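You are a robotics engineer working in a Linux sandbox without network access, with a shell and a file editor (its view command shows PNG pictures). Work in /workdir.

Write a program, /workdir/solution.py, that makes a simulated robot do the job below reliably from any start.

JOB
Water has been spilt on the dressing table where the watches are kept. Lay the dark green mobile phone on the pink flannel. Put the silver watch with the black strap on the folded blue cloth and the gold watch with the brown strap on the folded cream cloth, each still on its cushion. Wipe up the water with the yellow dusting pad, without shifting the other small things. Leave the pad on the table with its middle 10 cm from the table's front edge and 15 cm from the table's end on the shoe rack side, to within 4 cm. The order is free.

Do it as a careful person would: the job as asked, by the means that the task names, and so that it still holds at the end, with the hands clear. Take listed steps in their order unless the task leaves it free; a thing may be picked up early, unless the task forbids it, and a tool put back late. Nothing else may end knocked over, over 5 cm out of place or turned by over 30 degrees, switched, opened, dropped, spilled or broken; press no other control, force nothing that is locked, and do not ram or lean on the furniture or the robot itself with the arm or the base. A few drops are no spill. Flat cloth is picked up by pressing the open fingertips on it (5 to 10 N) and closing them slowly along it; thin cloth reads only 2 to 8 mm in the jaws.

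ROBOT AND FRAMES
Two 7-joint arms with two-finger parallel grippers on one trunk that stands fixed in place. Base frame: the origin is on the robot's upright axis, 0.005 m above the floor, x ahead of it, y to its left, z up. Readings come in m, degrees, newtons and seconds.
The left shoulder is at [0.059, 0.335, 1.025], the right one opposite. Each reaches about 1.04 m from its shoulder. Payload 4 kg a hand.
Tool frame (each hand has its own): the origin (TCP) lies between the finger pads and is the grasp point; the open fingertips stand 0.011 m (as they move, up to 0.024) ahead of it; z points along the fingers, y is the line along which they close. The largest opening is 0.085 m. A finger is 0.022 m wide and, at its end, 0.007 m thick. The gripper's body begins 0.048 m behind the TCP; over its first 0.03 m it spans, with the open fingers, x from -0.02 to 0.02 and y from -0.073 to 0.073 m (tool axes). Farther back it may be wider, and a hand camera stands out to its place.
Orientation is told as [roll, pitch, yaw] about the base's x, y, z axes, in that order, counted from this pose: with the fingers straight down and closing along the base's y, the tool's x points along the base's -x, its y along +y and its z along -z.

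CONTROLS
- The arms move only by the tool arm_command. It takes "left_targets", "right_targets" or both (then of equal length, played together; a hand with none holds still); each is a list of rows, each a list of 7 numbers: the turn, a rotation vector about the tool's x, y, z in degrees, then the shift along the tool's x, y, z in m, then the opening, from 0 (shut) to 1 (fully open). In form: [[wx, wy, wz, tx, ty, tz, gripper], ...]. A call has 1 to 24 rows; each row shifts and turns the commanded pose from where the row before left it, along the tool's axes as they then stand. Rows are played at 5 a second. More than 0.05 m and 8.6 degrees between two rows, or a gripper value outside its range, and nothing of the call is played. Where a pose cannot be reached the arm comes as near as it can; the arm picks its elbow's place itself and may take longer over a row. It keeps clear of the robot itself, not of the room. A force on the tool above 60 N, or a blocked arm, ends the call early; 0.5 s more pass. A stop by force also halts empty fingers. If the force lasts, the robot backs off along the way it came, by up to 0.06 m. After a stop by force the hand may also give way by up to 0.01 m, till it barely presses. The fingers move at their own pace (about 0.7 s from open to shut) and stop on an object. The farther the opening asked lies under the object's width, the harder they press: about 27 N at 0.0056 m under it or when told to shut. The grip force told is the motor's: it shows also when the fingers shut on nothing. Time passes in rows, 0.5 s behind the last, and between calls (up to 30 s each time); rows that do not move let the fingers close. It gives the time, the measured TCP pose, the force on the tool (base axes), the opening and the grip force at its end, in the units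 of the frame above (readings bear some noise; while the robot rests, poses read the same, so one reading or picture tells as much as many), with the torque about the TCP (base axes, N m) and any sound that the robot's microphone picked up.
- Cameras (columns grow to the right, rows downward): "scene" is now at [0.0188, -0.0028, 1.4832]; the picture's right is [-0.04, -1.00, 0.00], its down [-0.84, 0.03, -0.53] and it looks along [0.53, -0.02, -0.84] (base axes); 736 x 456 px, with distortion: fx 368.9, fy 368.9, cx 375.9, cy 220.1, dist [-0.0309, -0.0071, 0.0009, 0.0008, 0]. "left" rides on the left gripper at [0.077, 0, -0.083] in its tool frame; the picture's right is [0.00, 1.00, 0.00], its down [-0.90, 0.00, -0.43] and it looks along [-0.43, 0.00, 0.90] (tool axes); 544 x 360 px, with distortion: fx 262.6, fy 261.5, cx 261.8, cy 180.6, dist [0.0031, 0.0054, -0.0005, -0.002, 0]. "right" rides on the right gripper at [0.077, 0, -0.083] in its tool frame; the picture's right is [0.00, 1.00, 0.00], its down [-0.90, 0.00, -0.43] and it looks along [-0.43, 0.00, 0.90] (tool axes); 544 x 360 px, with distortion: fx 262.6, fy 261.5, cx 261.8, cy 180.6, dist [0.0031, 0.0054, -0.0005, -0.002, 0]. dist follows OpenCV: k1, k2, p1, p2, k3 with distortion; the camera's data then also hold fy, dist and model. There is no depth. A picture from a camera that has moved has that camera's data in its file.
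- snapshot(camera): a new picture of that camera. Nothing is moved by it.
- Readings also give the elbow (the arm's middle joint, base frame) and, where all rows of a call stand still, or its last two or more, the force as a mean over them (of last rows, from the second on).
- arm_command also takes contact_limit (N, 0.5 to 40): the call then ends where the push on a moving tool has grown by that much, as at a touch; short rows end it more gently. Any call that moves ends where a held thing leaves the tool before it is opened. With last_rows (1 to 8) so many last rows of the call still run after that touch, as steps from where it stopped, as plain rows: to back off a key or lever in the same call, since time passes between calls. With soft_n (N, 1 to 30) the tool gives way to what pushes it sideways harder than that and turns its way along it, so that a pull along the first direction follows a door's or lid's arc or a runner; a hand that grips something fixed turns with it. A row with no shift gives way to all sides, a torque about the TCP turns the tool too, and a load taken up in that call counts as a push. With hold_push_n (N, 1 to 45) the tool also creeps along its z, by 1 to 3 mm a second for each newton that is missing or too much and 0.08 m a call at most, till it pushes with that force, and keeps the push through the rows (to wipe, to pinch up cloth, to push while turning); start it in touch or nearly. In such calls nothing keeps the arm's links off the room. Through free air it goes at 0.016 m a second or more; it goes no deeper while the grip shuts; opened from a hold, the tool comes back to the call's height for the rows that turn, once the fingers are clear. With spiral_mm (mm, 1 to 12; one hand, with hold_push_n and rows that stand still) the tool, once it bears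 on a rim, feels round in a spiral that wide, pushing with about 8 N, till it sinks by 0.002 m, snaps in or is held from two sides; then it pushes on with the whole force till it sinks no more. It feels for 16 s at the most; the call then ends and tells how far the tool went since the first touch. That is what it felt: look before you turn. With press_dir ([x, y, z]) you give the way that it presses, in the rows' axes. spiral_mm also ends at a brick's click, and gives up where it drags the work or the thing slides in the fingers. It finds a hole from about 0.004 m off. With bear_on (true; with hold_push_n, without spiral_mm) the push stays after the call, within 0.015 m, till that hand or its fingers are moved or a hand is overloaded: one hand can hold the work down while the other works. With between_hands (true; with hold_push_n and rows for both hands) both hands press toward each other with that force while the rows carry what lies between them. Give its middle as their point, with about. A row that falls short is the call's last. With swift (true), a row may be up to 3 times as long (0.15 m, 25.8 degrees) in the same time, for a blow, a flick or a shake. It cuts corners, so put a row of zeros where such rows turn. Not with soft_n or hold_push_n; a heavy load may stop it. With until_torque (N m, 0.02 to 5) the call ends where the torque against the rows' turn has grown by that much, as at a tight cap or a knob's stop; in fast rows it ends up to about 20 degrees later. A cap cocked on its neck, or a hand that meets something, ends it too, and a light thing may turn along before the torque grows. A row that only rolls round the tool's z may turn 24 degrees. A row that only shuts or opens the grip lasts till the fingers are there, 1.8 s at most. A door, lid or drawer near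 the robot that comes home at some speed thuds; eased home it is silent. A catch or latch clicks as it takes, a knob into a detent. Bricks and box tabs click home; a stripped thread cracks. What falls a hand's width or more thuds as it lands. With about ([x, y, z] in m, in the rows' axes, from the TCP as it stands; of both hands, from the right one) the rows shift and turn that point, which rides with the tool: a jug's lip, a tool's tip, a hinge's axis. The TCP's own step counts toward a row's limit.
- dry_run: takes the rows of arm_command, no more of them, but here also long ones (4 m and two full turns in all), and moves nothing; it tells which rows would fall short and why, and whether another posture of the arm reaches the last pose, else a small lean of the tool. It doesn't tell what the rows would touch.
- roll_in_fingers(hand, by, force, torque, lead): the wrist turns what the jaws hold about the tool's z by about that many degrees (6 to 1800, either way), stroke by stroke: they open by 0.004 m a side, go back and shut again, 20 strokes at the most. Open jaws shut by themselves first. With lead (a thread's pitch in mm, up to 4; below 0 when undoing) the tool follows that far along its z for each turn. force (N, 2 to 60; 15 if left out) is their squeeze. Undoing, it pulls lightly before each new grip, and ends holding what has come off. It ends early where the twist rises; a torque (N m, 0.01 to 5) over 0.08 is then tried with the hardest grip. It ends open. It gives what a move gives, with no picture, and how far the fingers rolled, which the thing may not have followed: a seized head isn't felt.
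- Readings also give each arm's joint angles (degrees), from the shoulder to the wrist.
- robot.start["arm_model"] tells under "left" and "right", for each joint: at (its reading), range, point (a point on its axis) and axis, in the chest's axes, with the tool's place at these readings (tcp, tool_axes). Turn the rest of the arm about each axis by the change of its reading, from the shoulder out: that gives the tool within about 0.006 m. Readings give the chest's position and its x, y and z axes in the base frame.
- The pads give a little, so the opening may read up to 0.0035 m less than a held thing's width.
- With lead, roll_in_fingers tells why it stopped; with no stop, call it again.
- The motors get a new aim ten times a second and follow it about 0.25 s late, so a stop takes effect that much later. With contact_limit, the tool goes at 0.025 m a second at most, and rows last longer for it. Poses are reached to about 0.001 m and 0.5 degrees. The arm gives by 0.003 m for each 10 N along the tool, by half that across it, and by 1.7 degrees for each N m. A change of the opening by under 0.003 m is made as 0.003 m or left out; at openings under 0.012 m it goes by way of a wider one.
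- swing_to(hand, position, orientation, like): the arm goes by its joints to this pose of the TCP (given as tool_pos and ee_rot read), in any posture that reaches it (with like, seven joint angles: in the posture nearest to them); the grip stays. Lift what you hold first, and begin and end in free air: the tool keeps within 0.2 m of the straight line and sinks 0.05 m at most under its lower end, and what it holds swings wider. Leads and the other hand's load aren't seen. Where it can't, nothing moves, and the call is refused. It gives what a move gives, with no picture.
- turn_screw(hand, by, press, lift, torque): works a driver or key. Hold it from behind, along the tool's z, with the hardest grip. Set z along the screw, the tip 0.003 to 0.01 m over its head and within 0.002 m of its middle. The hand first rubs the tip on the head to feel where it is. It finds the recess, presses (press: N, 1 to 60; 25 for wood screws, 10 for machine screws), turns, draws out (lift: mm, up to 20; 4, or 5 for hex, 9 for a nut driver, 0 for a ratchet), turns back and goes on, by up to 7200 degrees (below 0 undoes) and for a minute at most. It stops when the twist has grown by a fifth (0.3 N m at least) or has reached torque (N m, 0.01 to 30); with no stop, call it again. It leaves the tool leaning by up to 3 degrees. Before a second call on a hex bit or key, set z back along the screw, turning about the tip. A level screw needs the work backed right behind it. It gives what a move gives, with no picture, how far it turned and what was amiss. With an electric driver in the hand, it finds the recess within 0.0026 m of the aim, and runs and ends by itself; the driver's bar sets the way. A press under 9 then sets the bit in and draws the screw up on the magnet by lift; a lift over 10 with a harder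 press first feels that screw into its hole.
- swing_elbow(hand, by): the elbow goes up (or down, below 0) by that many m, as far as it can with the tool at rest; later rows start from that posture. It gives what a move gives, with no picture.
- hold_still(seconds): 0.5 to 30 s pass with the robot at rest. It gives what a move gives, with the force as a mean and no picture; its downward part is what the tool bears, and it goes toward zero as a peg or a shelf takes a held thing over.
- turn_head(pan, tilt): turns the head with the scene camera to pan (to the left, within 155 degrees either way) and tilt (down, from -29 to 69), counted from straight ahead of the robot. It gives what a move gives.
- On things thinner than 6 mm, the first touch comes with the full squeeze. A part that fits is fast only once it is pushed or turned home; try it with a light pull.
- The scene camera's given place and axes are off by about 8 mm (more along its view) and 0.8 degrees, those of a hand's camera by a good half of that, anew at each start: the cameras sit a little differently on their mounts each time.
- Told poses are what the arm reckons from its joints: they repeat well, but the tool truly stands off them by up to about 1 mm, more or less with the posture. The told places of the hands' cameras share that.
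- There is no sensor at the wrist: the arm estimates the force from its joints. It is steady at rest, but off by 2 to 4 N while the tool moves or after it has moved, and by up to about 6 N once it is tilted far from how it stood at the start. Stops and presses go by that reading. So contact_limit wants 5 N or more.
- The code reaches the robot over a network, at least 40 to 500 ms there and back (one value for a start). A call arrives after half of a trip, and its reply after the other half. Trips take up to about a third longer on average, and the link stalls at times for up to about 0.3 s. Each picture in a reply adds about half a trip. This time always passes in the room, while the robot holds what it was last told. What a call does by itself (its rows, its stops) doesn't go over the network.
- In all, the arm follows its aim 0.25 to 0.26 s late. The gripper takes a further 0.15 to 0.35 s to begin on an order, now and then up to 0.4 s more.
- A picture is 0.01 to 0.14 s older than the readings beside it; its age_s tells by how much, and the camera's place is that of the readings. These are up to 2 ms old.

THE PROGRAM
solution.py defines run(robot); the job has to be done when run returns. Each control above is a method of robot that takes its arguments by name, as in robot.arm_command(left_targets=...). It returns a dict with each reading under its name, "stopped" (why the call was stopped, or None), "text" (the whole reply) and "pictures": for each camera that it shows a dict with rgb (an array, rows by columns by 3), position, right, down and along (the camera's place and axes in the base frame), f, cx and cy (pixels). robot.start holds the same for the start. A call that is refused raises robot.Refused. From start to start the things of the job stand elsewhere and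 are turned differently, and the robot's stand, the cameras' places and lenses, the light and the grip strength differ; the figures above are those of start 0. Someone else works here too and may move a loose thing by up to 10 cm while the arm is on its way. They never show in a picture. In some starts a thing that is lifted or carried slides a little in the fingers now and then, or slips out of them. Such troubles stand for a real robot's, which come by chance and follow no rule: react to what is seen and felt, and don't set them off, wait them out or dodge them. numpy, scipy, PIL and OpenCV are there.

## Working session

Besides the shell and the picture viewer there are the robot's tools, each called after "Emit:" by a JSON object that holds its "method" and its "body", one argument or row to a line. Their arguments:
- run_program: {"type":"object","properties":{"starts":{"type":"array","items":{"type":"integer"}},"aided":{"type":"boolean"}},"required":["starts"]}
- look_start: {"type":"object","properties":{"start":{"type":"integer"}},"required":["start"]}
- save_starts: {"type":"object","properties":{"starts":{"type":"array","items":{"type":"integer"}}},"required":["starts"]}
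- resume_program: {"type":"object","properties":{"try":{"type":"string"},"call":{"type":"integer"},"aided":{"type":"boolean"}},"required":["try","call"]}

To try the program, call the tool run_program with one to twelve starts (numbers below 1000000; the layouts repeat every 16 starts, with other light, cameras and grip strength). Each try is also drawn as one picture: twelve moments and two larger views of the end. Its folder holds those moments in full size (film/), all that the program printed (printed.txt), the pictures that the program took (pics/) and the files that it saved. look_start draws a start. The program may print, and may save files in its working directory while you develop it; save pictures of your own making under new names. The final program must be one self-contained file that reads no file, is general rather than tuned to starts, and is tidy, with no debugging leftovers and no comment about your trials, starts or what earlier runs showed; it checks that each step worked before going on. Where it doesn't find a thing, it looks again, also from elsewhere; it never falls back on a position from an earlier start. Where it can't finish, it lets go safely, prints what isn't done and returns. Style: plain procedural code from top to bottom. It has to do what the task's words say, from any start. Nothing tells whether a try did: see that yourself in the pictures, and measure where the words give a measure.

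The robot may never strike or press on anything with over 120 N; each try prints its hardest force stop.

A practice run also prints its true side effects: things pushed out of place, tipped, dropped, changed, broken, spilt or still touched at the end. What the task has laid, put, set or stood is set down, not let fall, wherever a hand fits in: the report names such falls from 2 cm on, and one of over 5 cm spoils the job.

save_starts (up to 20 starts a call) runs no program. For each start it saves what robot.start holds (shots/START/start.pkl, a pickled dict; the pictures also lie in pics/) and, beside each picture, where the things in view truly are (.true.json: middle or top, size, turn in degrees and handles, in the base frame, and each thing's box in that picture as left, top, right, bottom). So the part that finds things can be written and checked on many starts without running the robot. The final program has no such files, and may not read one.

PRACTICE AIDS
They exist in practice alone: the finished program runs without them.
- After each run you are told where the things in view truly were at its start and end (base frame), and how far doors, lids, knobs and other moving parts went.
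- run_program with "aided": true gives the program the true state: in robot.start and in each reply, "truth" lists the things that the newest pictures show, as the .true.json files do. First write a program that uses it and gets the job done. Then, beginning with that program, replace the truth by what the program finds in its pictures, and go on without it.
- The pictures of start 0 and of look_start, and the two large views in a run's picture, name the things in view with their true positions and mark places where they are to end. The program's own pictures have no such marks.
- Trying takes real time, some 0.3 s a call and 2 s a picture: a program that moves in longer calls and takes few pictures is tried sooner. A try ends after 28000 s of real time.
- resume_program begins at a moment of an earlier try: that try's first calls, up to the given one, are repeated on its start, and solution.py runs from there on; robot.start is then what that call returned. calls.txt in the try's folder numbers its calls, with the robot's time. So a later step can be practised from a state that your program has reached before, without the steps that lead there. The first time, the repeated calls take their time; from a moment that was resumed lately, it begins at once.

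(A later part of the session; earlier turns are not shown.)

View /workdir/dev/m0.png

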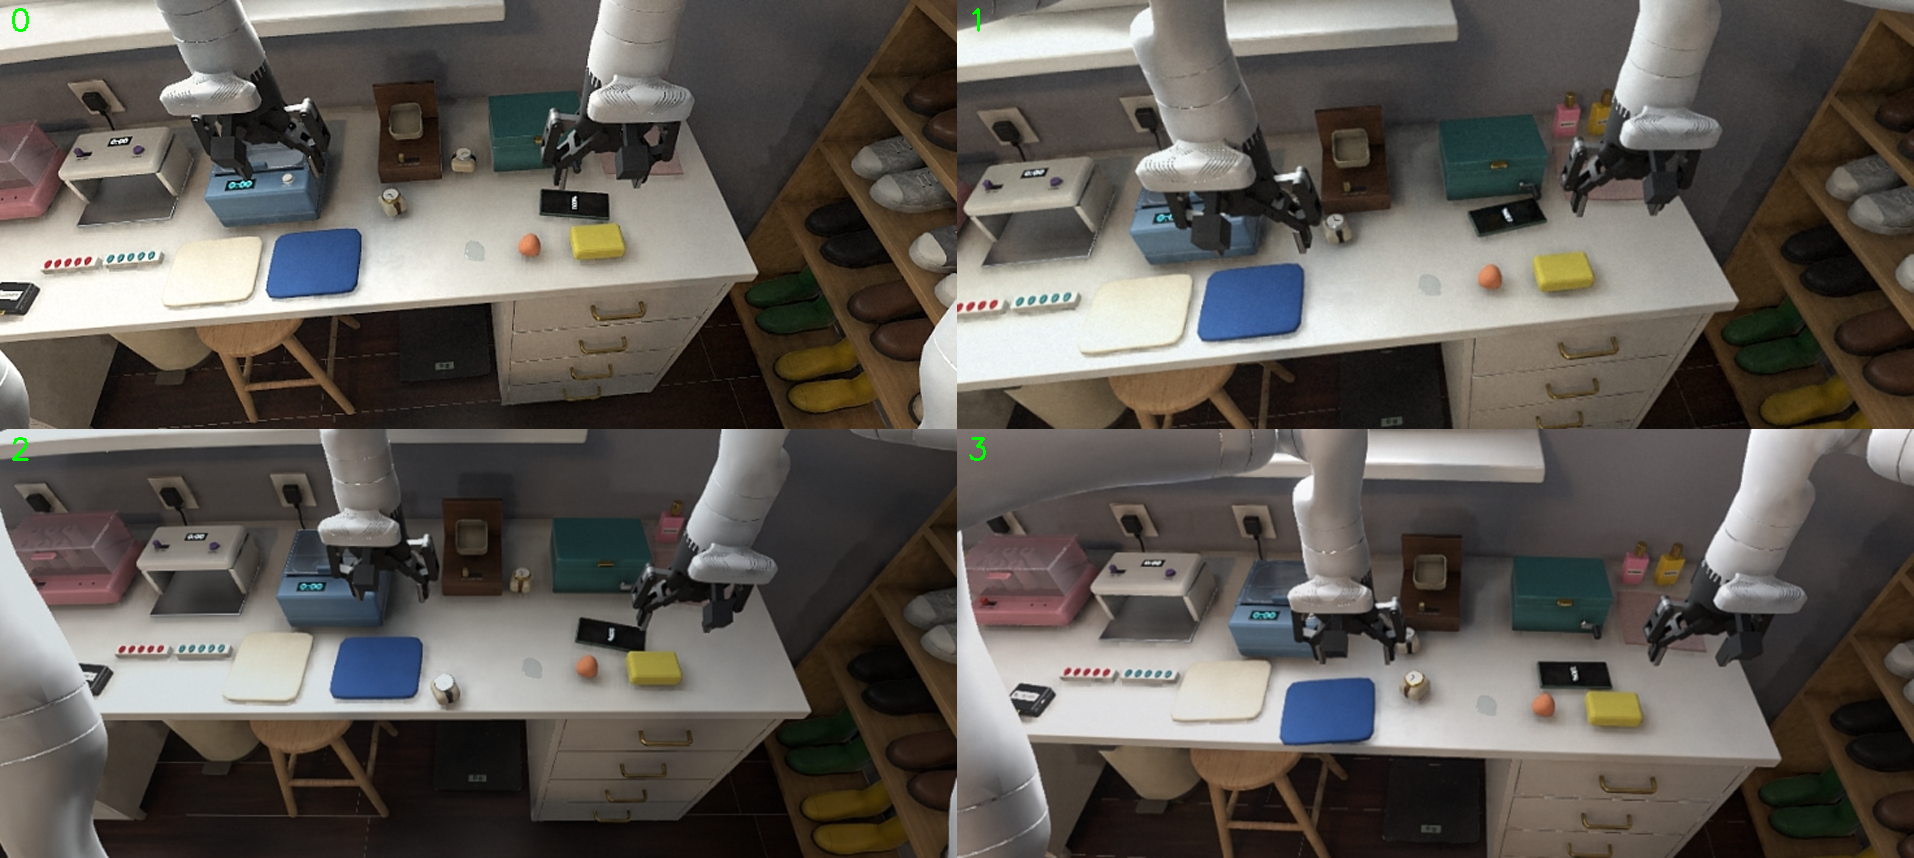

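View /workdir/dev/m1.png

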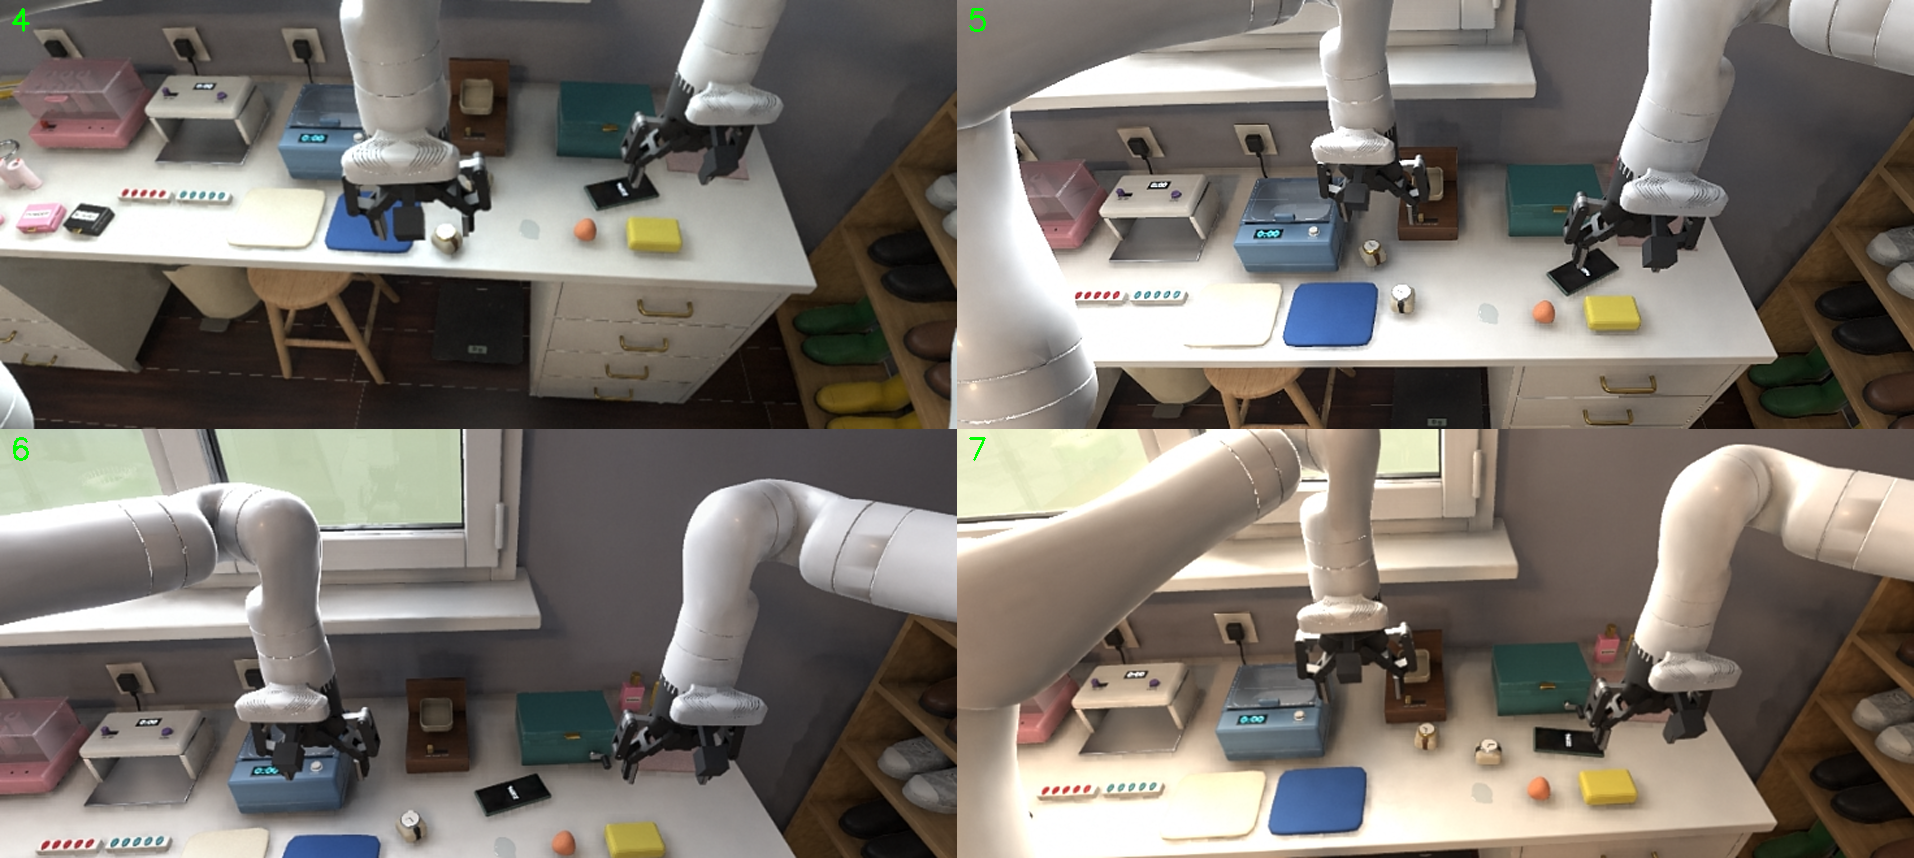

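View /workdir/dev/m2.png

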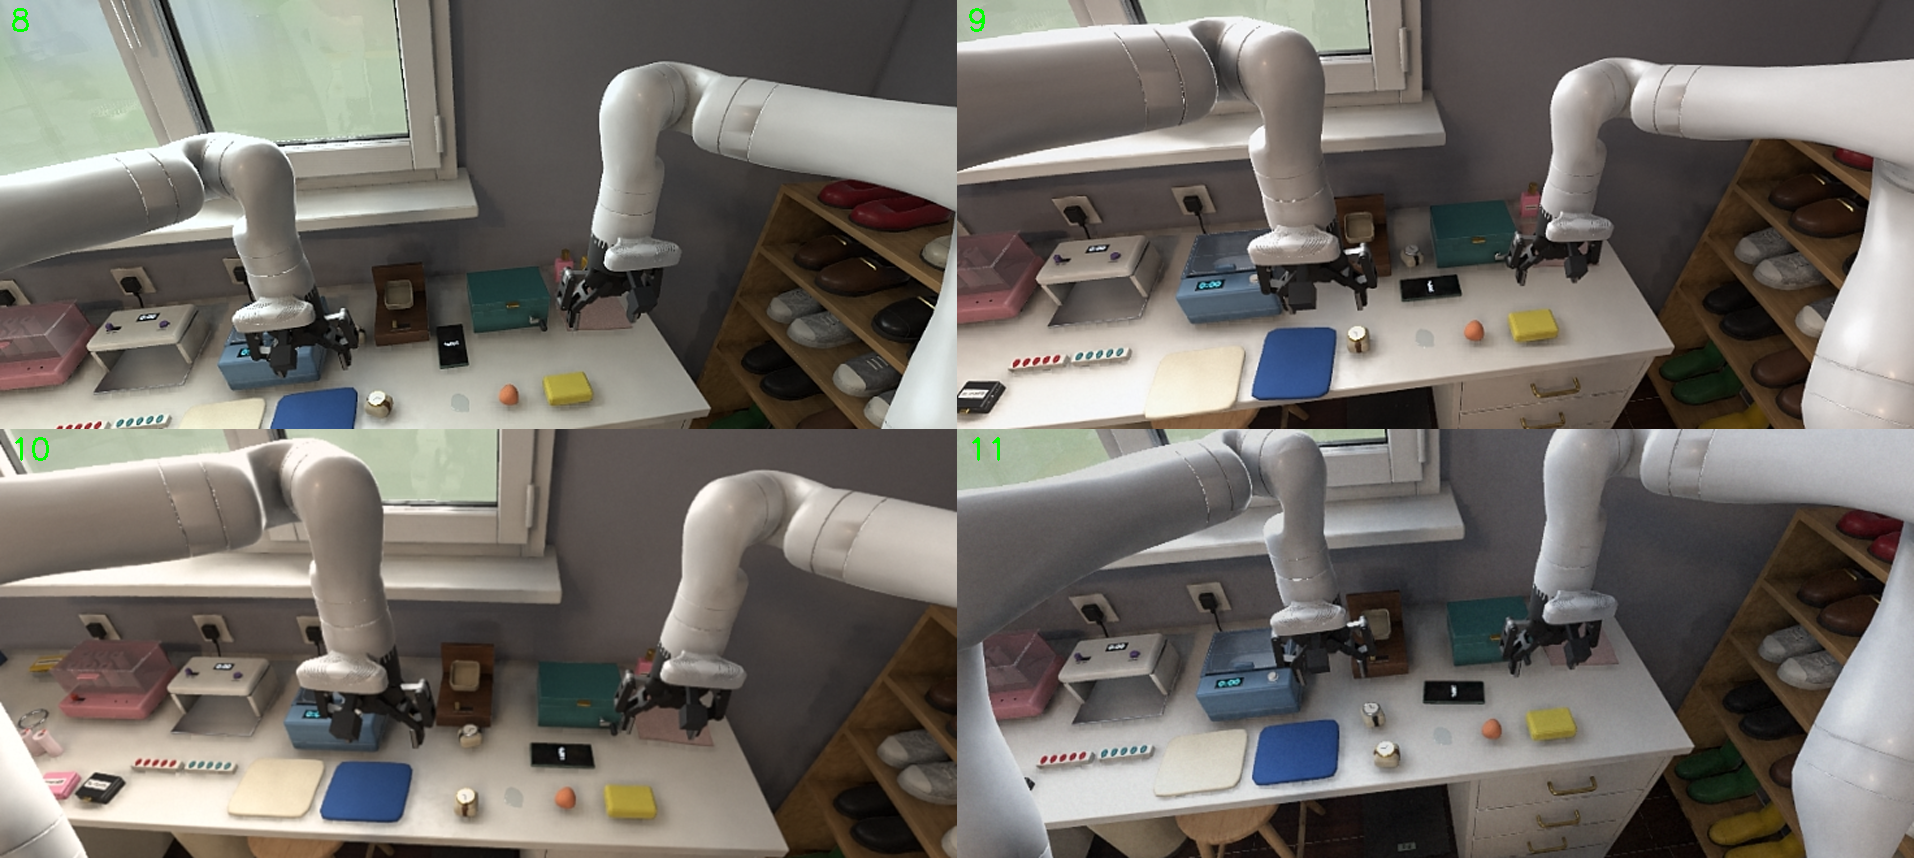

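View /workdir/dev/m3.png

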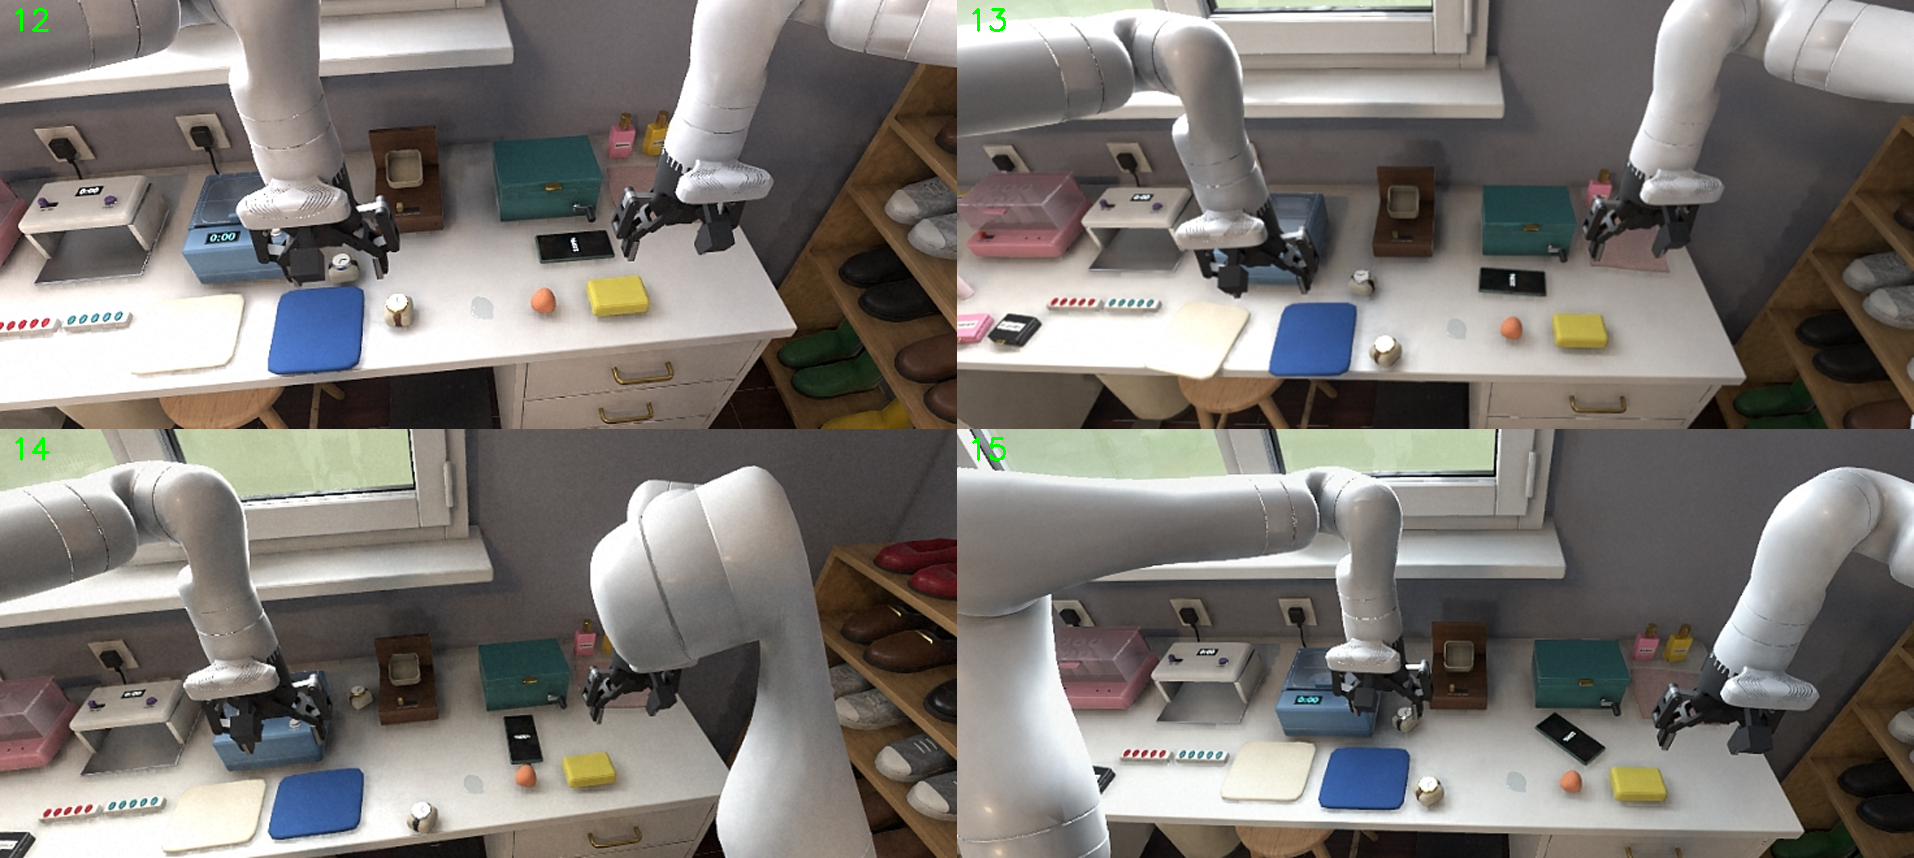

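```bash
cd /workdir && cat > dev/tr.py <<'E'
import json,pickle,sys
def truth(i):
    out={}
    for c in ('scene','left','right'):
        for t in json.load(open(f'/workdir/shots/{i}/pics/000_{c}.true.json'))['things']:
            out[(t['name'],tuple(t.get('centre',t.get('top'))))]=t
    return list(out.values())
if __name__=='__main__':
  for i in range(16):
    s=pickle.load(open(f'shots/{i}/start.pkl','rb'))
    print('---',i,s['left_tool_pos'],s['right_tool_pos'],s['head pan, tilt'])
    for t in sorted(truth(i),key=lambda t:t['name']):
        if 'moves' in t: continue
        print('  ',t['name'][:18],t.get('centre',t.get('top')),t.get('size',''),t.get('yaw',''),t.get('top_z',''))
E
python3 dev/tr.py
```

```text
--- 0 [0.4808, 0.2526, 1.0573] [0.4355, -0.1464, 1.0679] [-2.2, 57.7]
   automatic watch on [0.793, 0.033, 0.774] [0.046, 0.052, 0.039] 172.0 
   automatic watch on [0.681, 0.176, 0.774] [0.046, 0.052, 0.039] 124.0 
   dressing table [0.715, 0.603, 0.755] [0.54, 2.16] 3.0 
   dusting pad [0.568, -0.217, 0.77]   0.785
   make-up flannel [0.838, -0.349, 0.758]   0.761
   make-up sponge [0.559, -0.09, 0.773]   0.794
   mobile phone [0.671, -0.189, 0.759] [0.068, 0.14, 0.009] -8.0 
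   polishing cloth [0.546, 0.313, 0.761] [0.142, 0.162, 0.012] 3.0 
   polishing cloth [0.535, 0.502, 0.761] [0.142, 0.162, 0.012] 3.0 
   ultrasonic cleaner [0.747, 0.425, 0.8] [0.196, 0.203, 0.09] -87.0 
--- 1 [0.4216, 0.1832, 1.0673] [0.4926, -0.2294, 1.0437] [-1.9, 51.5]
   automatic watch on [0.717, 0.173, 0.788] [0.046, 0.052, 0.039] -69.0 
   automatic watch on [0.765, 0.248, 0.788] [0.046, 0.052, 0.039] -75.0 
   dressing table [0.721, 0.599, 0.768] [0.54, 2.16] 5.0 
   dusting pad [0.604, -0.226, 0.783]   0.798
   make-up flannel [0.879, -0.348, 0.771]   0.775
   make-up sponge [0.591, -0.1, 0.787]   0.807
   mobile phone [0.75, -0.145, 0.773] [0.068, 0.14, 0.009] 15.0 
   polishing cloth [0.564, 0.302, 0.774] [0.142, 0.162, 0.012] 5.0 
   polishing cloth [0.546, 0.492, 0.774] [0.142, 0.162, 0.012] 5.0 
--- 2 [0.518, 0.1646, 0.9976] [0.4833, -0.2479, 0.9904] [2.9, 58.7]
   automatic watch on [0.501, 0.1, 0.779] [0.046, 0.052, 0.039] 117.0 
   automatic watch on [0.794, -0.041, 0.779] [0.046, 0.052, 0.039] 81.0 
   dressing table [0.728, 0.525, 0.76] [0.54, 2.16] 2.0 
   dusting pad [0.568, -0.293, 0.775]   0.79
   make-up flannel [0.836, -0.429, 0.763]   0.766
   make-up sponge [0.562, -0.166, 0.778]   0.799
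   mobile phone [0.655, -0.223, 0.764] [0.068, 0.14, 0.009] 169.0 
   polishing cloth [0.555, 0.237, 0.766] [0.142, 0.162, 0.012] 2.0 
   polishing cloth [0.551, 0.45, 0.766] [0.142, 0.162, 0.012] 91.0 
   ultrasonic cleaner [0.757, 0.346, 0.805] [0.196, 0.203, 0.09] -88.0 
--- 3 [0.526, 0.1375, 0.9878] [0.505, -0.3202, 1.0123] [1.2, 51.8]
   automatic watch on [0.773, 0.087, 0.78] [0.046, 0.052, 0.039] -75.0 
   automatic watch on [0.654, 0.067, 0.78] [0.046, 0.052, 0.039] 52.0 
   dressing table [0.823, 0.505, 0.76] [0.54, 2.16] -2.0 
   dusting pad [0.603, -0.299, 0.776]   0.79
   make-up flannel [0.86, -0.454, 0.763]   0.767
   make-up sponge [0.606, -0.172, 0.779]   0.8
   mobile phone [0.694, -0.242, 0.765] [0.068, 0.14, 0.009] 180.0 
   polishing cloth [0.602, 0.223, 0.766] [0.142, 0.162, 0.012] 5.0 
   polishing cloth [0.649, 0.432, 0.766] [0.142, 0.162, 0.012] 2.0 
   ultrasonic cleaner [0.838, 0.324, 0.806] [0.196, 0.203, 0.09] -92.0 
--- 4 [0.3738, 0.0425, 1.0579] [0.4707, -0.2733, 1.0253] [-3.6, 56.7]
   automatic watch on [0.731, -0.031, 0.775] [0.046, 0.052, 0.039] 60.0 
   automatic watch on [0.585, 0.036, 0.775] [0.046, 0.052, 0.039] -46.0 
   dressing table [0.861, 0.434, 0.755] [0.54, 2.16] -6.0 
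   dusting pad [0.577, -0.35, 0.77]   0.785
   make-up flannel [0.821, -0.525, 0.758]   0.762
   make-up sponge [0.59, -0.223, 0.774]   0.794
   mobile phone [0.698, -0.317, 0.76] [0.068, 0.14, 0.009] 13.0 
   polishing cloth [0.646, 0.176, 0.761] [0.142, 0.162, 0.012] -6.0 
   polishing cloth [0.667, 0.365, 0.761] [0.142, 0.162, 0.012] -6.0 
--- 5 [0.5216, 0.1538, 1.0379] [0.4306, -0.1619, 1.0637] [4.6, 51.5]
   automatic watch on [0.572, 0.149, 0.774] [0.046, 0.052, 0.039] 92.0 
   automatic watch on [0.687, 0.227, 0.774] [0.046, 0.052, 0.039] -55.0 
   dressing table [0.699, 0.575, 0.755] [0.54, 2.16] 4.0 
   dusting pad [0.567, -0.247, 0.77]   0.785
   make-up flannel [0.84, -0.374, 0.758]   0.761
   make-up sponge [0.557, -0.121, 0.773]   0.794
   mobile phone [0.677, -0.208, 0.759] [0.068, 0.14, 0.009] -145.0 
   polishing cloth [0.536, 0.282, 0.761] [0.142, 0.162, 0.012] 4.0 
   polishing cloth [0.522, 0.471, 0.761] [0.142, 0.162, 0.012] 4.0 
   ultrasonic cleaner [0.734, 0.397, 0.8] [0.196, 0.203, 0.09] -86.0 
   watch winder [0.829, 0.124, 0.817] [0.13, 0.17, 0.125] -86.0 
--- 6 [0.5056, 0.1984, 1.0463] [0.4906, -0.2342, 1.0584] [-0.5, 39.8]
   automatic watch on [0.637, 0.126, 0.777] [0.046, 0.052, 0.039] 127.0 
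   automatic watch on [0.522, 0.063, 0.777] [0.046, 0.052, 0.039] -123.0 
   dressing table [0.747, 0.546, 0.757] [0.54, 2.16] 4.0 
   dusting pad [0.606, -0.275, 0.772]   0.787
   make-up flannel [0.878, -0.405, 0.76]   0.764
   make-up sponge [0.597, -0.149, 0.776]   0.796
   mobile phone [0.727, -0.064, 0.762] [0.068, 0.14, 0.009] 21.0 
   polishing cloth [0.549, 0.261, 0.763] [0.142, 0.162, 0.012] 0.0 
   polishing cloth [0.549, 0.447, 0.763] [0.142, 0.162, 0.012] -83.0 
   ultrasonic cleaner [0.78, 0.368, 0.802] [0.196, 0.203, 0.09] -86.0 
--- 7 [0.5401, 0.0583, 1.086] [0.4579, -0.2928, 1.0461] [-6.5, 42.5]
   automatic watch on [0.691, -0.15, 0.784] [0.046, 0.052, 0.039] 174.0 
   automatic watch on [0.747, -0.034, 0.784] [0.046, 0.052, 0.039] 76.0 
   dressing table [0.815, 0.446, 0.765] [0.54, 2.16] -2.0 
   dusting pad [0.585, -0.355, 0.78]   0.794
   make-up flannel [0.841, -0.513, 0.768]   0.771
   make-up sponge [0.59, -0.228, 0.783]   0.804
   mobile phone [0.714, -0.319, 0.769] [0.068, 0.14, 0.009] -13.0 
   polishing cloth [0.618, 0.174, 0.771] [0.142, 0.162, 0.012] -2.0 
   polishing cloth [0.626, 0.364, 0.771] [0.142, 0.162, 0.012] -2.0 
   ultrasonic cleaner [0.829, 0.265, 0.81] [0.196, 0.203, 0.09] -92.0 
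--- 8 [0.5134, 0.1789, 1.0306] [0.4779, -0.258, 1.0874] [-9.8, 37.1]
   automatic watch on [0.84, 0.188, 0.787] [0.046, 0.052, 0.039] -177.0 
   automatic watch on [0.62, 0.124, 0.787] [0.046, 0.052, 0.039] 151.0 
   dressing table [0.803, 0.533, 0.768] [0.54, 2.16] -1.0 
   dusting pad [0.593, -0.274, 0.783]   0.798
   make-up flannel [0.853, -0.426, 0.771]   0.774
   make-up sponge [0.595, -0.147, 0.786]   0.807
   mobile phone [0.776, -0.044, 0.772] [0.068, 0.14, 0.009] 89.0 
   polishing cloth [0.613, 0.256, 0.774] [0.142, 0.162, 0.012] -1.0 
   polishing cloth [0.616, 0.446, 0.774] [0.142, 0.162, 0.012] -1.0 
   ultrasonic cleaner [0.821, 0.352, 0.813] [0.196, 0.203, 0.09] -91.0 
--- 9 [0.4461, 0.1124, 1.0458] [0.5425, -0.2389, 0.9737] [-5.4, 45.3]
   automatic watch on [0.837, -0.011, 0.777] [0.046, 0.052, 0.039] -63.0 
   automatic watch on [0.59, 0.109, 0.777] [0.046, 0.052, 0.039] 95.0 
   dressing table [0.743, 0.563, 0.758] [0.54, 2.16] 4.0 
   dusting pad [0.599, -0.258, 0.773]   0.788
   make-up flannel [0.87, -0.388, 0.761]   0.764
   make-up sponge [0.59, -0.131, 0.776]   0.797
   mobile phone [0.736, -0.049, 0.762] [0.068, 0.14, 0.009] 4.0 
   musical jewel box [0.873, -0.16, 0.803] [0.19, 0.13, 0.09] -86.0 
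   polishing cloth [0.553, 0.231, 0.764] [0.142, 0.162, 0.012] -91.0 
   polishing cloth [0.523, 0.418, 0.764] [0.142, 0.162, 0.012] -176.0 
--- 10 [0.417, 0.1939, 1.0765] [0.5089, -0.1907, 1.0435] [6.9, 43.5]
   automatic watch on [0.714, 0.127, 0.776] [0.046, 0.052, 0.039] -158.0 
   automatic watch on [0.535, 0.109, 0.776] [0.046, 0.052, 0.039] 93.0 
   dressing table [0.714, 0.608, 0.756] [0.54, 2.16] 4.0 
   dusting pad [0.576, -0.214, 0.771]   0.786
   make-up flannel [0.848, -0.343, 0.759]   0.763
   make-up sponge [0.566, -0.087, 0.775]   0.795
   mobile phone [0.692, -0.081, 0.761] [0.068, 0.14, 0.009] 4.0 
   musical jewel box [0.849, -0.115, 0.801] [0.19, 0.13, 0.09] -86.0 
   polishing cloth [0.549, 0.315, 0.762] [0.142, 0.162, 0.012] 4.0 
   polishing cloth [0.535, 0.505, 0.762] [0.142, 0.162, 0.012] 4.0 
--- 11 [0.5378, 0.0773, 1.0158] [0.4821, -0.2513, 1.0275] [-10.2, 49.8]
   automatic watch on [0.644, 0.035, 0.785] [0.046, 0.052, 0.039] -76.0 
   automatic watch on [0.534, 0.016, 0.785] [0.046, 0.052, 0.039] -10.0 
   dressing table [0.783, 0.466, 0.765] [0.54, 2.16] -3.0 
   dusting pad [0.55, -0.334, 0.78]   0.795
   make-up flannel [0.806, -0.493, 0.768]   0.771
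   make-up sponge [0.555, -0.207, 0.783]   0.804
   mobile phone [0.687, -0.152, 0.77] [0.068, 0.14, 0.009] 169.0 
   polishing cloth [0.585, 0.195, 0.771] [0.142, 0.162, 0.012] -3.0 
   polishing cloth [0.594, 0.385, 0.771] [0.142, 0.162, 0.012] -3.0 
   ultrasonic cleaner [0.796, 0.286, 0.81] [0.196, 0.203, 0.09] -93.0 
--- 12 [0.4454, 0.1136, 1.0425] [0.4651, -0.2807, 1.0097] [-6.0, 50.9]
   automatic watch on [0.69, 0.178, 0.782] [0.046, 0.052, 0.039] -177.0 
   automatic watch on [0.584, 0.081, 0.782] [0.046, 0.052, 0.039] -94.0 
   dressing table [0.774, 0.519, 0.762] [0.54, 2.16] 0.0 
   dusting pad [0.572, -0.289, 0.777]   0.792
   make-up flannel [0.833, -0.439, 0.765]   0.769
   make-up sponge [0.572, -0.162, 0.781]   0.801
   mobile phone [0.703, -0.244, 0.767] [0.068, 0.14, 0.009] -1.0 
   musical jewel box [0.853, -0.212, 0.807] [0.19, 0.13, 0.09] -90.0 
   polishing cloth [0.571, 0.216, 0.768] [0.142, 0.162, 0.012] -91.0 
   polishing cloth [0.588, 0.43, 0.768] [0.142, 0.162, 0.012] 0.0 
--- 13 [0.5008, 0.2107, 1.0107] [0.522, -0.2966, 1.0207] [-4.6, 47.6]
   automatic watch on [0.718, 0.123, 0.781] [0.046, 0.052, 0.039] -28.0 
   automatic watch on [0.546, 0.075, 0.781] [0.046, 0.052, 0.039] -132.0 
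   dusting pad [0.564, -0.288, 0.777]   0.792
   make-up flannel [0.811, -0.46, 0.765]   0.768
   make-up sponge [0.576, -0.161, 0.78]   0.801
   mobile phone [0.708, -0.186, 0.766] [0.068, 0.14, 0.009] -10.0 
   musical jewel box [0.851, -0.236, 0.807] [0.19, 0.13, 0.09] -96.0 
   polishing cloth [0.594, 0.21, 0.768] [0.142, 0.162, 0.012] 87.0 
   polishing cloth [0.611, 0.431, 0.768] [0.142, 0.162, 0.012] 74.0 
   ultrasonic cleaner [0.842, 0.318, 0.807] [0.196, 0.203, 0.09] -96.0 
--- 14 [0.5145, 0.1748, 1.042] [0.5315, -0.3318, 0.9838] [-10.2, 43.1]
   automatic watch on [0.542, 0.014, 0.78] [0.046, 0.052, 0.039] -123.0 
   automatic watch on [0.904, 0.13, 0.78] [0.046, 0.052, 0.039] -147.0 
   dressing table [0.819, 0.479, 0.76] [0.54, 2.16] -2.0 
   dusting pad [0.59, -0.322, 0.775]   0.79
   make-up flannel [0.846, -0.48, 0.763]   0.767
   make-up sponge [0.594, -0.195, 0.779]   0.799
   mobile phone [0.709, -0.216, 0.765] [0.068, 0.14, 0.009] 85.0 
   musical jewel box [0.873, -0.254, 0.805] [0.19, 0.13, 0.09] -92.0 
   polishing cloth [0.622, 0.207, 0.766] [0.142, 0.162, 0.012] -2.0 
   polishing cloth [0.63, 0.397, 0.766] [0.142, 0.162, 0.012] -2.0 
   ultrasonic cleaner [0.833, 0.299, 0.805] [0.196, 0.203, 0.09] -92.0 
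--- 15 [0.5195, 0.1614, 0.9995] [0.4645, -0.283, 1.0279] [6.0, 46.3]
   automatic watch on [0.711, 0.183, 0.773] [0.046, 0.052, 0.039] -119.0 
   automatic watch on [0.53, 0.109, 0.773] [0.046, 0.052, 0.039] -141.0 
   dressing table [0.725, 0.531, 0.754] [0.54, 2.16] 4.0 
   dusting pad [0.582, -0.29, 0.769]   0.783
   make-up flannel [0.853, -0.42, 0.757]   0.76
   make-up sponge [0.573, -0.163, 0.772]   0.793
   mobile phone [0.698, -0.171, 0.758] [0.068, 0.14, 0.009] 137.0 
   polishing cloth [0.558, 0.24, 0.76] [0.142, 0.162, 0.012] 4.0 
   polishing cloth [0.559, 0.44, 0.76] [0.142, 0.162, 0.012] 3.0 
   ultrasonic cleaner [0.758, 0.353, 0.799] [0.196, 0.203, 0.09] -86.0 
   watch winder [0.849, 0.078, 0.816] [0.13, 0.17, 0.125] -86.0 
```

```bash
cd /workdir && cat > dev/tf.py <<'E'
import sys; sys.path.insert(0,'/workdir/dev')
from tr import truth
import numpy as np,cv2,pickle
def frame(i):
    T=truth(i)
    g=lambda n:[t for t in T if t['name']==n]
    pad=np.array(g('dusting pad')[0]['centre'][:2]); fl=np.array(g('make-up flannel')[0]['centre'][:2])
    tb=g('dressing table')
    if tb:
        c=np.array(tb[0]['top'][:2]); d=pad-c
        yaw=np.arctan2(d[1],d[0])-np.arctan2(-0.81,-0.195)
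    else:
        d=fl-pad; yaw=np.arctan2(d[1],d[0])-np.arctan2(-0.148,0.262)
    R=np.array([[np.cos(yaw),-np.sin(yaw)],[np.sin(yaw),np.cos(yaw)]])
    if not tb: c=pad-R@[-0.195,-0.81]
    return c+R@[-0.27,-1.08],yaw,R
if __name__=='__main__':
  for i in range(16):
    o,yaw,R=frame(i)
    s=pickle.load(open(f'shots/{i}/start.pkl','rb'))
    print('---',i,o.round(3),np.degrees(yaw).round(1),[ (c,p['f'],p['rgb'].shape[:2]) for c,p in s['pictures'].items()])
    row=[]
    for t in sorted(truth(i),key=lambda t:t['name']):
        p=t.get('centre',t.get('top'))
        if i>1 and not any(k in t['name'] for k in ('automatic','phone','polish')) and t['name'] not in('watch winder','musical jewel box'): continue
        row.append(f"{t['name'][:30] if i<2 else t['name'][:7]} {(R.T@(np.array(p[:2])-o)).round(3)} {round(t['yaw']-np.degrees(yaw)) if 'yaw' in t else ''}")
    print('; '.join(row))
E
python3 dev/tf.py; python3 -c "import cv2,scipy,numpy;print(cv2.__version__,scipy.__version__,numpy.__version__)"; python3 -c "import matplotlib"
```

```text
--- 0 [ 0.509 -0.491] 3.4 [('scene', 368.9, (456, 736)), ('right', 262.6, (360, 544)), ('left', 262.6, (360, 544))]
automatic watch on its cushion [0.314 0.506] 169; automatic watch on its cushion [0.211 0.656] 121; dressing table [0.27 1.08] 0; dusting pad [0.075 0.27 ] ; make-up flannel [0.337 0.122] ; make-up sponge [0.074 0.397] ; mobile phone [0.179 0.292] -11; musical jewel box crank [0.264 0.284] ; polishing cloth [0.084 0.8  ] 0; polishing cloth [0.084 0.99 ] 0; ultrasonic cleaner [0.291 0.9  ] -90; ultrasonic cleaner lid [0.313 0.9  ] ; ultrasonic cleaner start butto [0.222 0.84 ] ; watch winder cup [0.37 0.62] ; watch winder power switch [0.303 0.634] 
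--- 1 [ 0.555 -0.502] 5.5 [('scene', 413.0, (456, 736)), ('right', 262.6, (360, 544)), ('left', 262.6, (360, 544))]
automatic watch on its cushion [0.225 0.656] -74; automatic watch on its cushion [0.28  0.726] -80; dressing table [0.27 1.08] 0; dusting pad [0.075 0.27 ] ; make-up flannel [0.337 0.122] ; make-up sponge [0.074 0.397] ; mobile phone [0.228 0.337] 10; musical jewel box crank [0.264 0.284] ; musical jewel box lid [0.346 0.349] ; polishing cloth [0.085 0.799] 0; polishing cloth [0.086 0.99 ] 0; ultrasonic cleaner start butto [0.222 0.839] 
--- 2 [ 0.505 -0.566] 2.5 [('scene', 356.1, (456, 736)), ('right', 262.6, (360, 544)), ('left', 262.6, (360, 544))]
automat [0.025 0.665] 115; automat [0.312 0.512] 79; mobile  [0.165 0.336] 167; polishi [0.085 0.8  ] 0; polishi [0.09  1.013] 89
--- 3 [ 0.52  -0.566] -1.8 [('scene', 391.4, (456, 736)), ('right', 262.6, (360, 544)), ('left', 262.6, (360, 544))]
automat [0.233 0.661] -73; automat [0.115 0.637] 54; mobile  [0.164 0.329] 182; polishi [0.058 0.791] 7; polishi [0.098 1.002] 4
--- 4 [ 0.473 -0.609] -6.4 [('scene', 371.8, (456, 736)), ('right', 262.6, (360, 544)), ('left', 262.6, (360, 544))]
automat [0.192 0.603] 66; automat [0.04  0.654] -40; mobile  [0.191 0.316] 19; polishi [0.085 0.8  ] 0; polishi [0.085 0.99 ] 0
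--- 5 [ 0.513 -0.523] 4.4 [('scene', 364.0, (456, 736)), ('right', 262.6, (360, 544)), ('left', 262.6, (360, 544))]
automat [0.111 0.665] 88; automat [0.231 0.734] -59; mobile  [0.188 0.301] -149; polishi [0.085 0.8  ] 0; polishi [0.086 0.99 ] 0; watch w [0.365 0.62 ] -90
--- 6 [ 0.549 -0.549] 3.8 [('scene', 391.5, (456, 736)), ('right', 262.6, (360, 544)), ('left', 262.6, (360, 544))]
automat [0.132 0.668] 123; automat [0.014 0.613] -127; mobile  [0.21  0.473] 17; polishi [0.054 0.809] -4; polishi [0.066 0.994] -87
--- 7 [ 0.498 -0.621] -2.5 [('scene', 392.1, (456, 736)), ('right', 262.6, (360, 544)), ('left', 262.6, (360, 544))]
automat [0.172 0.479] 176; automat [0.223 0.598] 78; mobile  [0.202 0.311] -11; polishi [0.085 0.8  ] 0; polishi [0.085 0.99 ] 0
--- 8 [ 0.513 -0.542] -1.1 [('scene', 330.0, (456, 736)), ('right', 262.6, (360, 544)), ('left', 262.6, (360, 544))]
automat [0.313 0.736] -176; automat [0.095 0.668] 152; mobile  [0.254 0.503] 90; polishi [0.085 0.8  ] 0; polishi [0.085 0.99 ] 0
--- 9 [ 0.541 -0.532] 3.6 [('scene', 336.6, (456, 736)), ('right', 262.6, (360, 544)), ('left', 262.6, (360, 544))]
automat [0.328 0.501] -67; automat [0.089 0.636] 91; mobile  [0.225 0.47 ] 0; musical [0.355 0.35 ] -90; polishi [0.06  0.761] -95; polishi [0.041 0.949] -180
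--- 10 [ 0.52  -0.488] 4.0 [('scene', 344.9, (456, 736)), ('right', 262.6, (360, 544)), ('left', 262.6, (360, 544))]
automat [0.236 0.6  ] -162; automat [0.057 0.595] 89; mobile  [0.2   0.394] 0; musical [0.354 0.349] -90; polishi [0.085 0.799] 0; polishi [0.084 0.99 ] 0
--- 11 [ 0.462 -0.6  ] -2.7 [('scene', 337.4, (456, 736)), ('right', 262.6, (360, 544)), ('left', 262.6, (360, 544))]
automat [0.151 0.643] -73; automat [0.042 0.619] -7; mobile  [0.203 0.458] 172; polishi [0.085 0.8  ] 0; polishi [0.085 0.99 ] 0
--- 12 [ 0.495 -0.559] -0.5 [('scene', 413.9, (456, 736)), ('right', 262.6, (360, 544)), ('left', 262.6, (360, 544))]
automat [0.189 0.738] -176; automat [0.084 0.64 ] -93; mobile  [0.206 0.316] 0; musical [0.355 0.35 ] -89; polishi [0.07  0.775] -90; polishi [0.085 0.989] 1
--- 13 [ 0.464 -0.55 ] -5.4 [('scene', 363.9, (456, 736)), ('right', 262.6, (360, 544)), ('left', 262.6, (360, 544))]
automat [0.19  0.694] -23; automat [0.023 0.63 ] -127; mobile  [0.209 0.385] -5; musical [0.356 0.349] -91; polishi [0.058 0.769] 92; polishi [0.054 0.99 ] 79
--- 14 [ 0.504 -0.589] -2.4 [('scene', 359.2, (456, 736)), ('right', 262.6, (360, 544)), ('left', 262.6, (360, 544))]
automat [0.013 0.604] -121; automat [0.37  0.735] -145; mobile  [0.189 0.381] 87; musical [0.355 0.35 ] -90; polishi [0.085 0.8  ] 0; polishi [0.085 0.99 ] 0
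--- 15 [ 0.524 -0.564] 3.7 [('scene', 356.5, (456, 736)), ('right', 262.6, (360, 544)), ('left', 262.6, (360, 544))]
automat [0.234 0.734] -123; automat [0.048 0.671] -145; mobile  [0.198 0.381] 133; polishi [0.085 0.8  ] 0; polishi [0.099 1.   ] -1; watch w [0.365 0.62 ] -90
4.12.0 1.16.1 2.3.5Traceback (most recent call last):
  File "<string>", line 1, in <module>
    import matplotlib
ModuleNotFoundError: No module named 'matplotlib'
```

Emit:
{"method": "look_start", "body": {
  "start": 14
}}

```text
time: 0.0
left_tool_pos: [0.5145, 0.1748, 1.042]
left_ee_rot: [0.0, 0.0, 0.0]
left_wrist_force: [0.0, 0.0, 0.0]
left_ft_torque: [0.0, 0.0, 0.0]
left_gripper_width: 0.0853
left_grip_force: 0.0
left_joint angles: [-6.0, 29.6, -42.0, 75.5, 19.5, 82.1, 145.1]
left_elbow: [0.2617, 0.3581, 1.3932]
right_tool_pos: [0.5315, -0.3318, 0.9838]
right_ee_rot: [-0.1, 0.1, 0.0]
right_wrist_force: [0.0, 0.0, 0.0]
right_ft_torque: [0.0, 0.0, 0.0]
right_gripper_width: 0.0853
right_grip_force: 0.0
right_joint angles: [37.6, 35.4, 64.2, 87.4, -32.2, 77.6, -150.5]
right_elbow: [0.262, -0.1861, 1.364]
chest position: [0.0001, -0.0, 1.0249]
chest axes: [[1.0, -0.0002, 0.0], [0.0002, 1.0, 0.0], [0.0, 0.0, 1.0]]
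head pan, tilt: [-10.2, 43.1]
pictures: runs/002_start14/pics/000_scene.png, runs/002_start14/pics/000_right.png, runs/002_start14/pics/000_left.png
```

View /workdir/runs/002_start14/pics/000_scene.png

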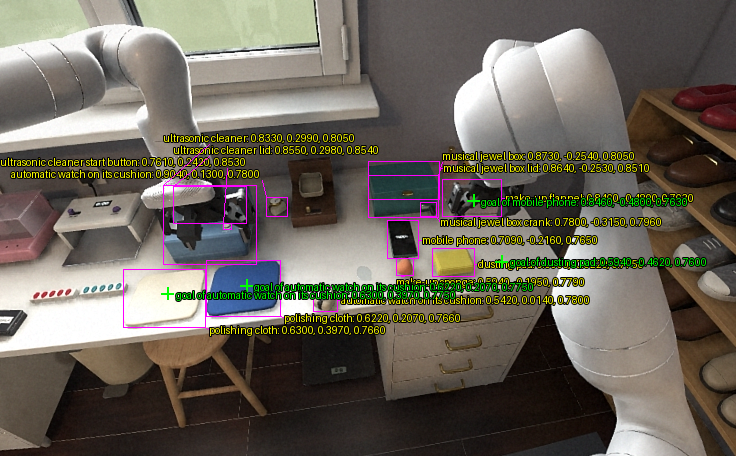

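```bash
cd /workdir && cat > dev/m2.py <<'E'
import pickle,numpy as np,cv2,sys
ims=[]
for i,c in [(2,'left'),(2,'right'),(9,'right'),(14,'left'),(14,'right'),(3,'left')]:
    s=pickle.load(open(f'shots/{i}/start.pkl','rb'))
    im=s['pictures'][c]['rgb'][::-1,::-1,::-1].copy()
    im=cv2.resize(im,None,fx=1.5,fy=1.5,interpolation=cv2.INTER_CUBIC)
    cv2.putText(im,str(i),(10,30),0,1,(0,255,0),2)
    ims.append(im)
cv2.imwrite(f'dev/m.png',np.vstack([np.hstack(ims[k:k+2]) for k in (0,2,4)]))
for i in range(16):
    s=pickle.load(open(f'shots/{i}/start.pkl','rb'))
    print(i,s['left_joint angles'],s['right_joint angles'],s['pictures']['scene']['position'],s['pictures']['scene']['dist'],s['pictures']['left']['dist'])
E
python3 dev/m2.py
```

```text
0 [-11.8, 19.3, -31.2, 84.0, 10.1, 79.4, 160.2] [-3.3, 19.4, -41.3, 84.0, 12.8, 81.3, 141.8] [ 0.0188 -0.0028  1.4832] [-0.0309 -0.0071  0.0009  0.0008  0.    ] [ 0.0031  0.0054 -0.0005 -0.002   0.    ]
1 [0.7, 13.1, -26.9, 89.2, 6.0, 79.2, 151.9] [-24.3, 30.8, -62.0, 82.3, 27.1, 82.8, 142.5] [ 0.0261 -0.0027  1.4917] [-0.0309 -0.0071  0.0009  0.0008  0.    ] [ 0.0031  0.0054 -0.0005 -0.002   0.    ]
2 [-5.6, 32.6, -43.0, 80.2, 22.3, 75.7, 141.8] [-23.5, 28.3, -52.2, 91.8, 23.3, 71.4, 147.0] [0.0175 0.0037 1.4819] [-0.0309 -0.0071  0.0009  0.0008  0.    ] [ 0.0031  0.0054 -0.0005 -0.002   0.    ]
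3 [2.2, 33.4, -34.9, 77.7, 19.1, 74.7, 142.4] [-36.4, 32.9, -62.3, 86.3, 29.4, 78.5, 152.0] [0.0258 0.0018 1.4914] [-0.0309 -0.0071  0.0009  0.0008  0.    ] [ 0.0031  0.0054 -0.0005 -0.002   0.    ]
4 [26.9, 17.7, -21.4, 84.5, 6.5, 79.1, 131.4] [-38.9, 39.0, -83.0, 90.2, 38.9, 85.4, 134.1] [ 0.0198 -0.0048  1.4844] [-0.0309 -0.0071  0.0009  0.0008  0.    ] [ 0.0031  0.0054 -0.0005 -0.002   0.    ]
5 [0.8, 29.9, -34.4, 73.3, 16.5, 81.6, 146.0] [-6.4, 18.1, -42.1, 86.5, 12.2, 80.0, 143.6] [0.0259 0.0066 1.4917] [-0.0309 -0.0071  0.0009  0.0008  0.    ] [ 0.0031  0.0054 -0.0005 -0.002   0.    ]
6 [-11.4, 28.1, -45.5, 78.1, 19.7, 81.8, 146.7] [-25.3, 30.1, -63.0, 80.7, 26.6, 85.1, 143.3] [ 3.7200e-02 -8.0000e-04  1.5096e+00] [-0.0309 -0.0071  0.0009  0.0008  0.    ] [ 0.0031  0.0054 -0.0005 -0.002   0.    ]
7 [21.0, 35.9, -19.5, 50.6, 11.3, 95.0, 144.2] [-43.7, 35.6, -84.1, 90.0, 35.8, 86.6, 138.2] [ 0.0347 -0.0103  1.505 ] [-0.0309 -0.0071  0.0009  0.0008  0.    ] [ 0.0031  0.0054 -0.0005 -0.002   0.    ]
8 [-7.6, 30.2, -43.8, 77.6, 20.7, 80.3, 144.3] [-31.6, 28.4, -68.1, 79.4, 26.1, 89.2, 145.9] [ 0.0378 -0.0162  1.5141] [-0.0309 -0.0071  0.0009  0.0008  0.    ] [ 0.0031  0.0054 -0.0005 -0.002   0.    ]
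9 [6.6, 22.3, -33.6, 82.7, 12.4, 78.7, 139.3] [-20.1, 38.7, -55.0, 81.8, 31.8, 75.9, 143.3] [ 0.0321 -0.0083  1.501 ] [-0.0309 -0.0071  0.0009  0.0008  0.    ] [ 0.0031  0.0054 -0.0005 -0.002   0.    ]
10 [-30.5, 26.2, -77.6, 88.4, 25.6, 86.0, 132.4] [-14.9, 32.3, -56.0, 77.2, 26.5, 83.9, 140.5] [0.0334 0.0107 1.5037] [-0.0309 -0.0071  0.0009  0.0008  0.    ] [ 0.0031  0.0054 -0.0005 -0.002   0.    ]
11 [15.2, 35.5, -24.6, 65.5, 14.1, 81.8, 142.3] [-30.9, 32.2, -67.9, 87.3, 30.0, 80.8, 141.2] [ 0.0267 -0.0148  1.4942] [-0.0309 -0.0071  0.0009  0.0008  0.    ] [ 0.0031  0.0054 -0.0005 -0.002   0.    ]
12 [4.8, 22.8, -36.4, 83.3, 13.6, 78.3, 138.3] [-40.9, 40.1, -83.9, 93.4, 40.1, 83.3, 133.1] [ 0.0263 -0.0087  1.4927] [-0.0309 -0.0071  0.0009  0.0008  0.    ] [ 0.0031  0.0054 -0.0005 -0.002   0.    ]
13 [-12.3, 27.8, -42.8, 84.6, 19.1, 75.1, 147.9] [-34.6, 40.3, -73.2, 81.6, 38.4, 85.7, 142.8] [ 0.0299 -0.0068  1.4975] [-0.0309 -0.0071  0.0009  0.0008  0.    ] [ 0.0031  0.0054 -0.0005 -0.002   0.    ]
14 [-6.0, 29.6, -42.0, 75.5, 19.5, 82.1, 145.1] [37.6, 35.4, 64.2, 87.4, -32.2, 77.6, -150.5] [ 0.033  -0.0161  1.5045] [-0.0309 -0.0071  0.0009  0.0008  0.    ] [ 0.0031  0.0054 -0.0005 -0.002   0.    ]
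15 [-5.2, 32.9, -43.1, 79.3, 22.4, 76.4, 141.5] [-41.3, 38.8, -84.6, 91.1, 38.8, 85.7, 134.6] [0.0311 0.0092 1.4995] [-0.0309 -0.0071  0.0009  0.0008  0.    ] [ 0.0031  0.0054 -0.0005 -0.002   0.    ]
```

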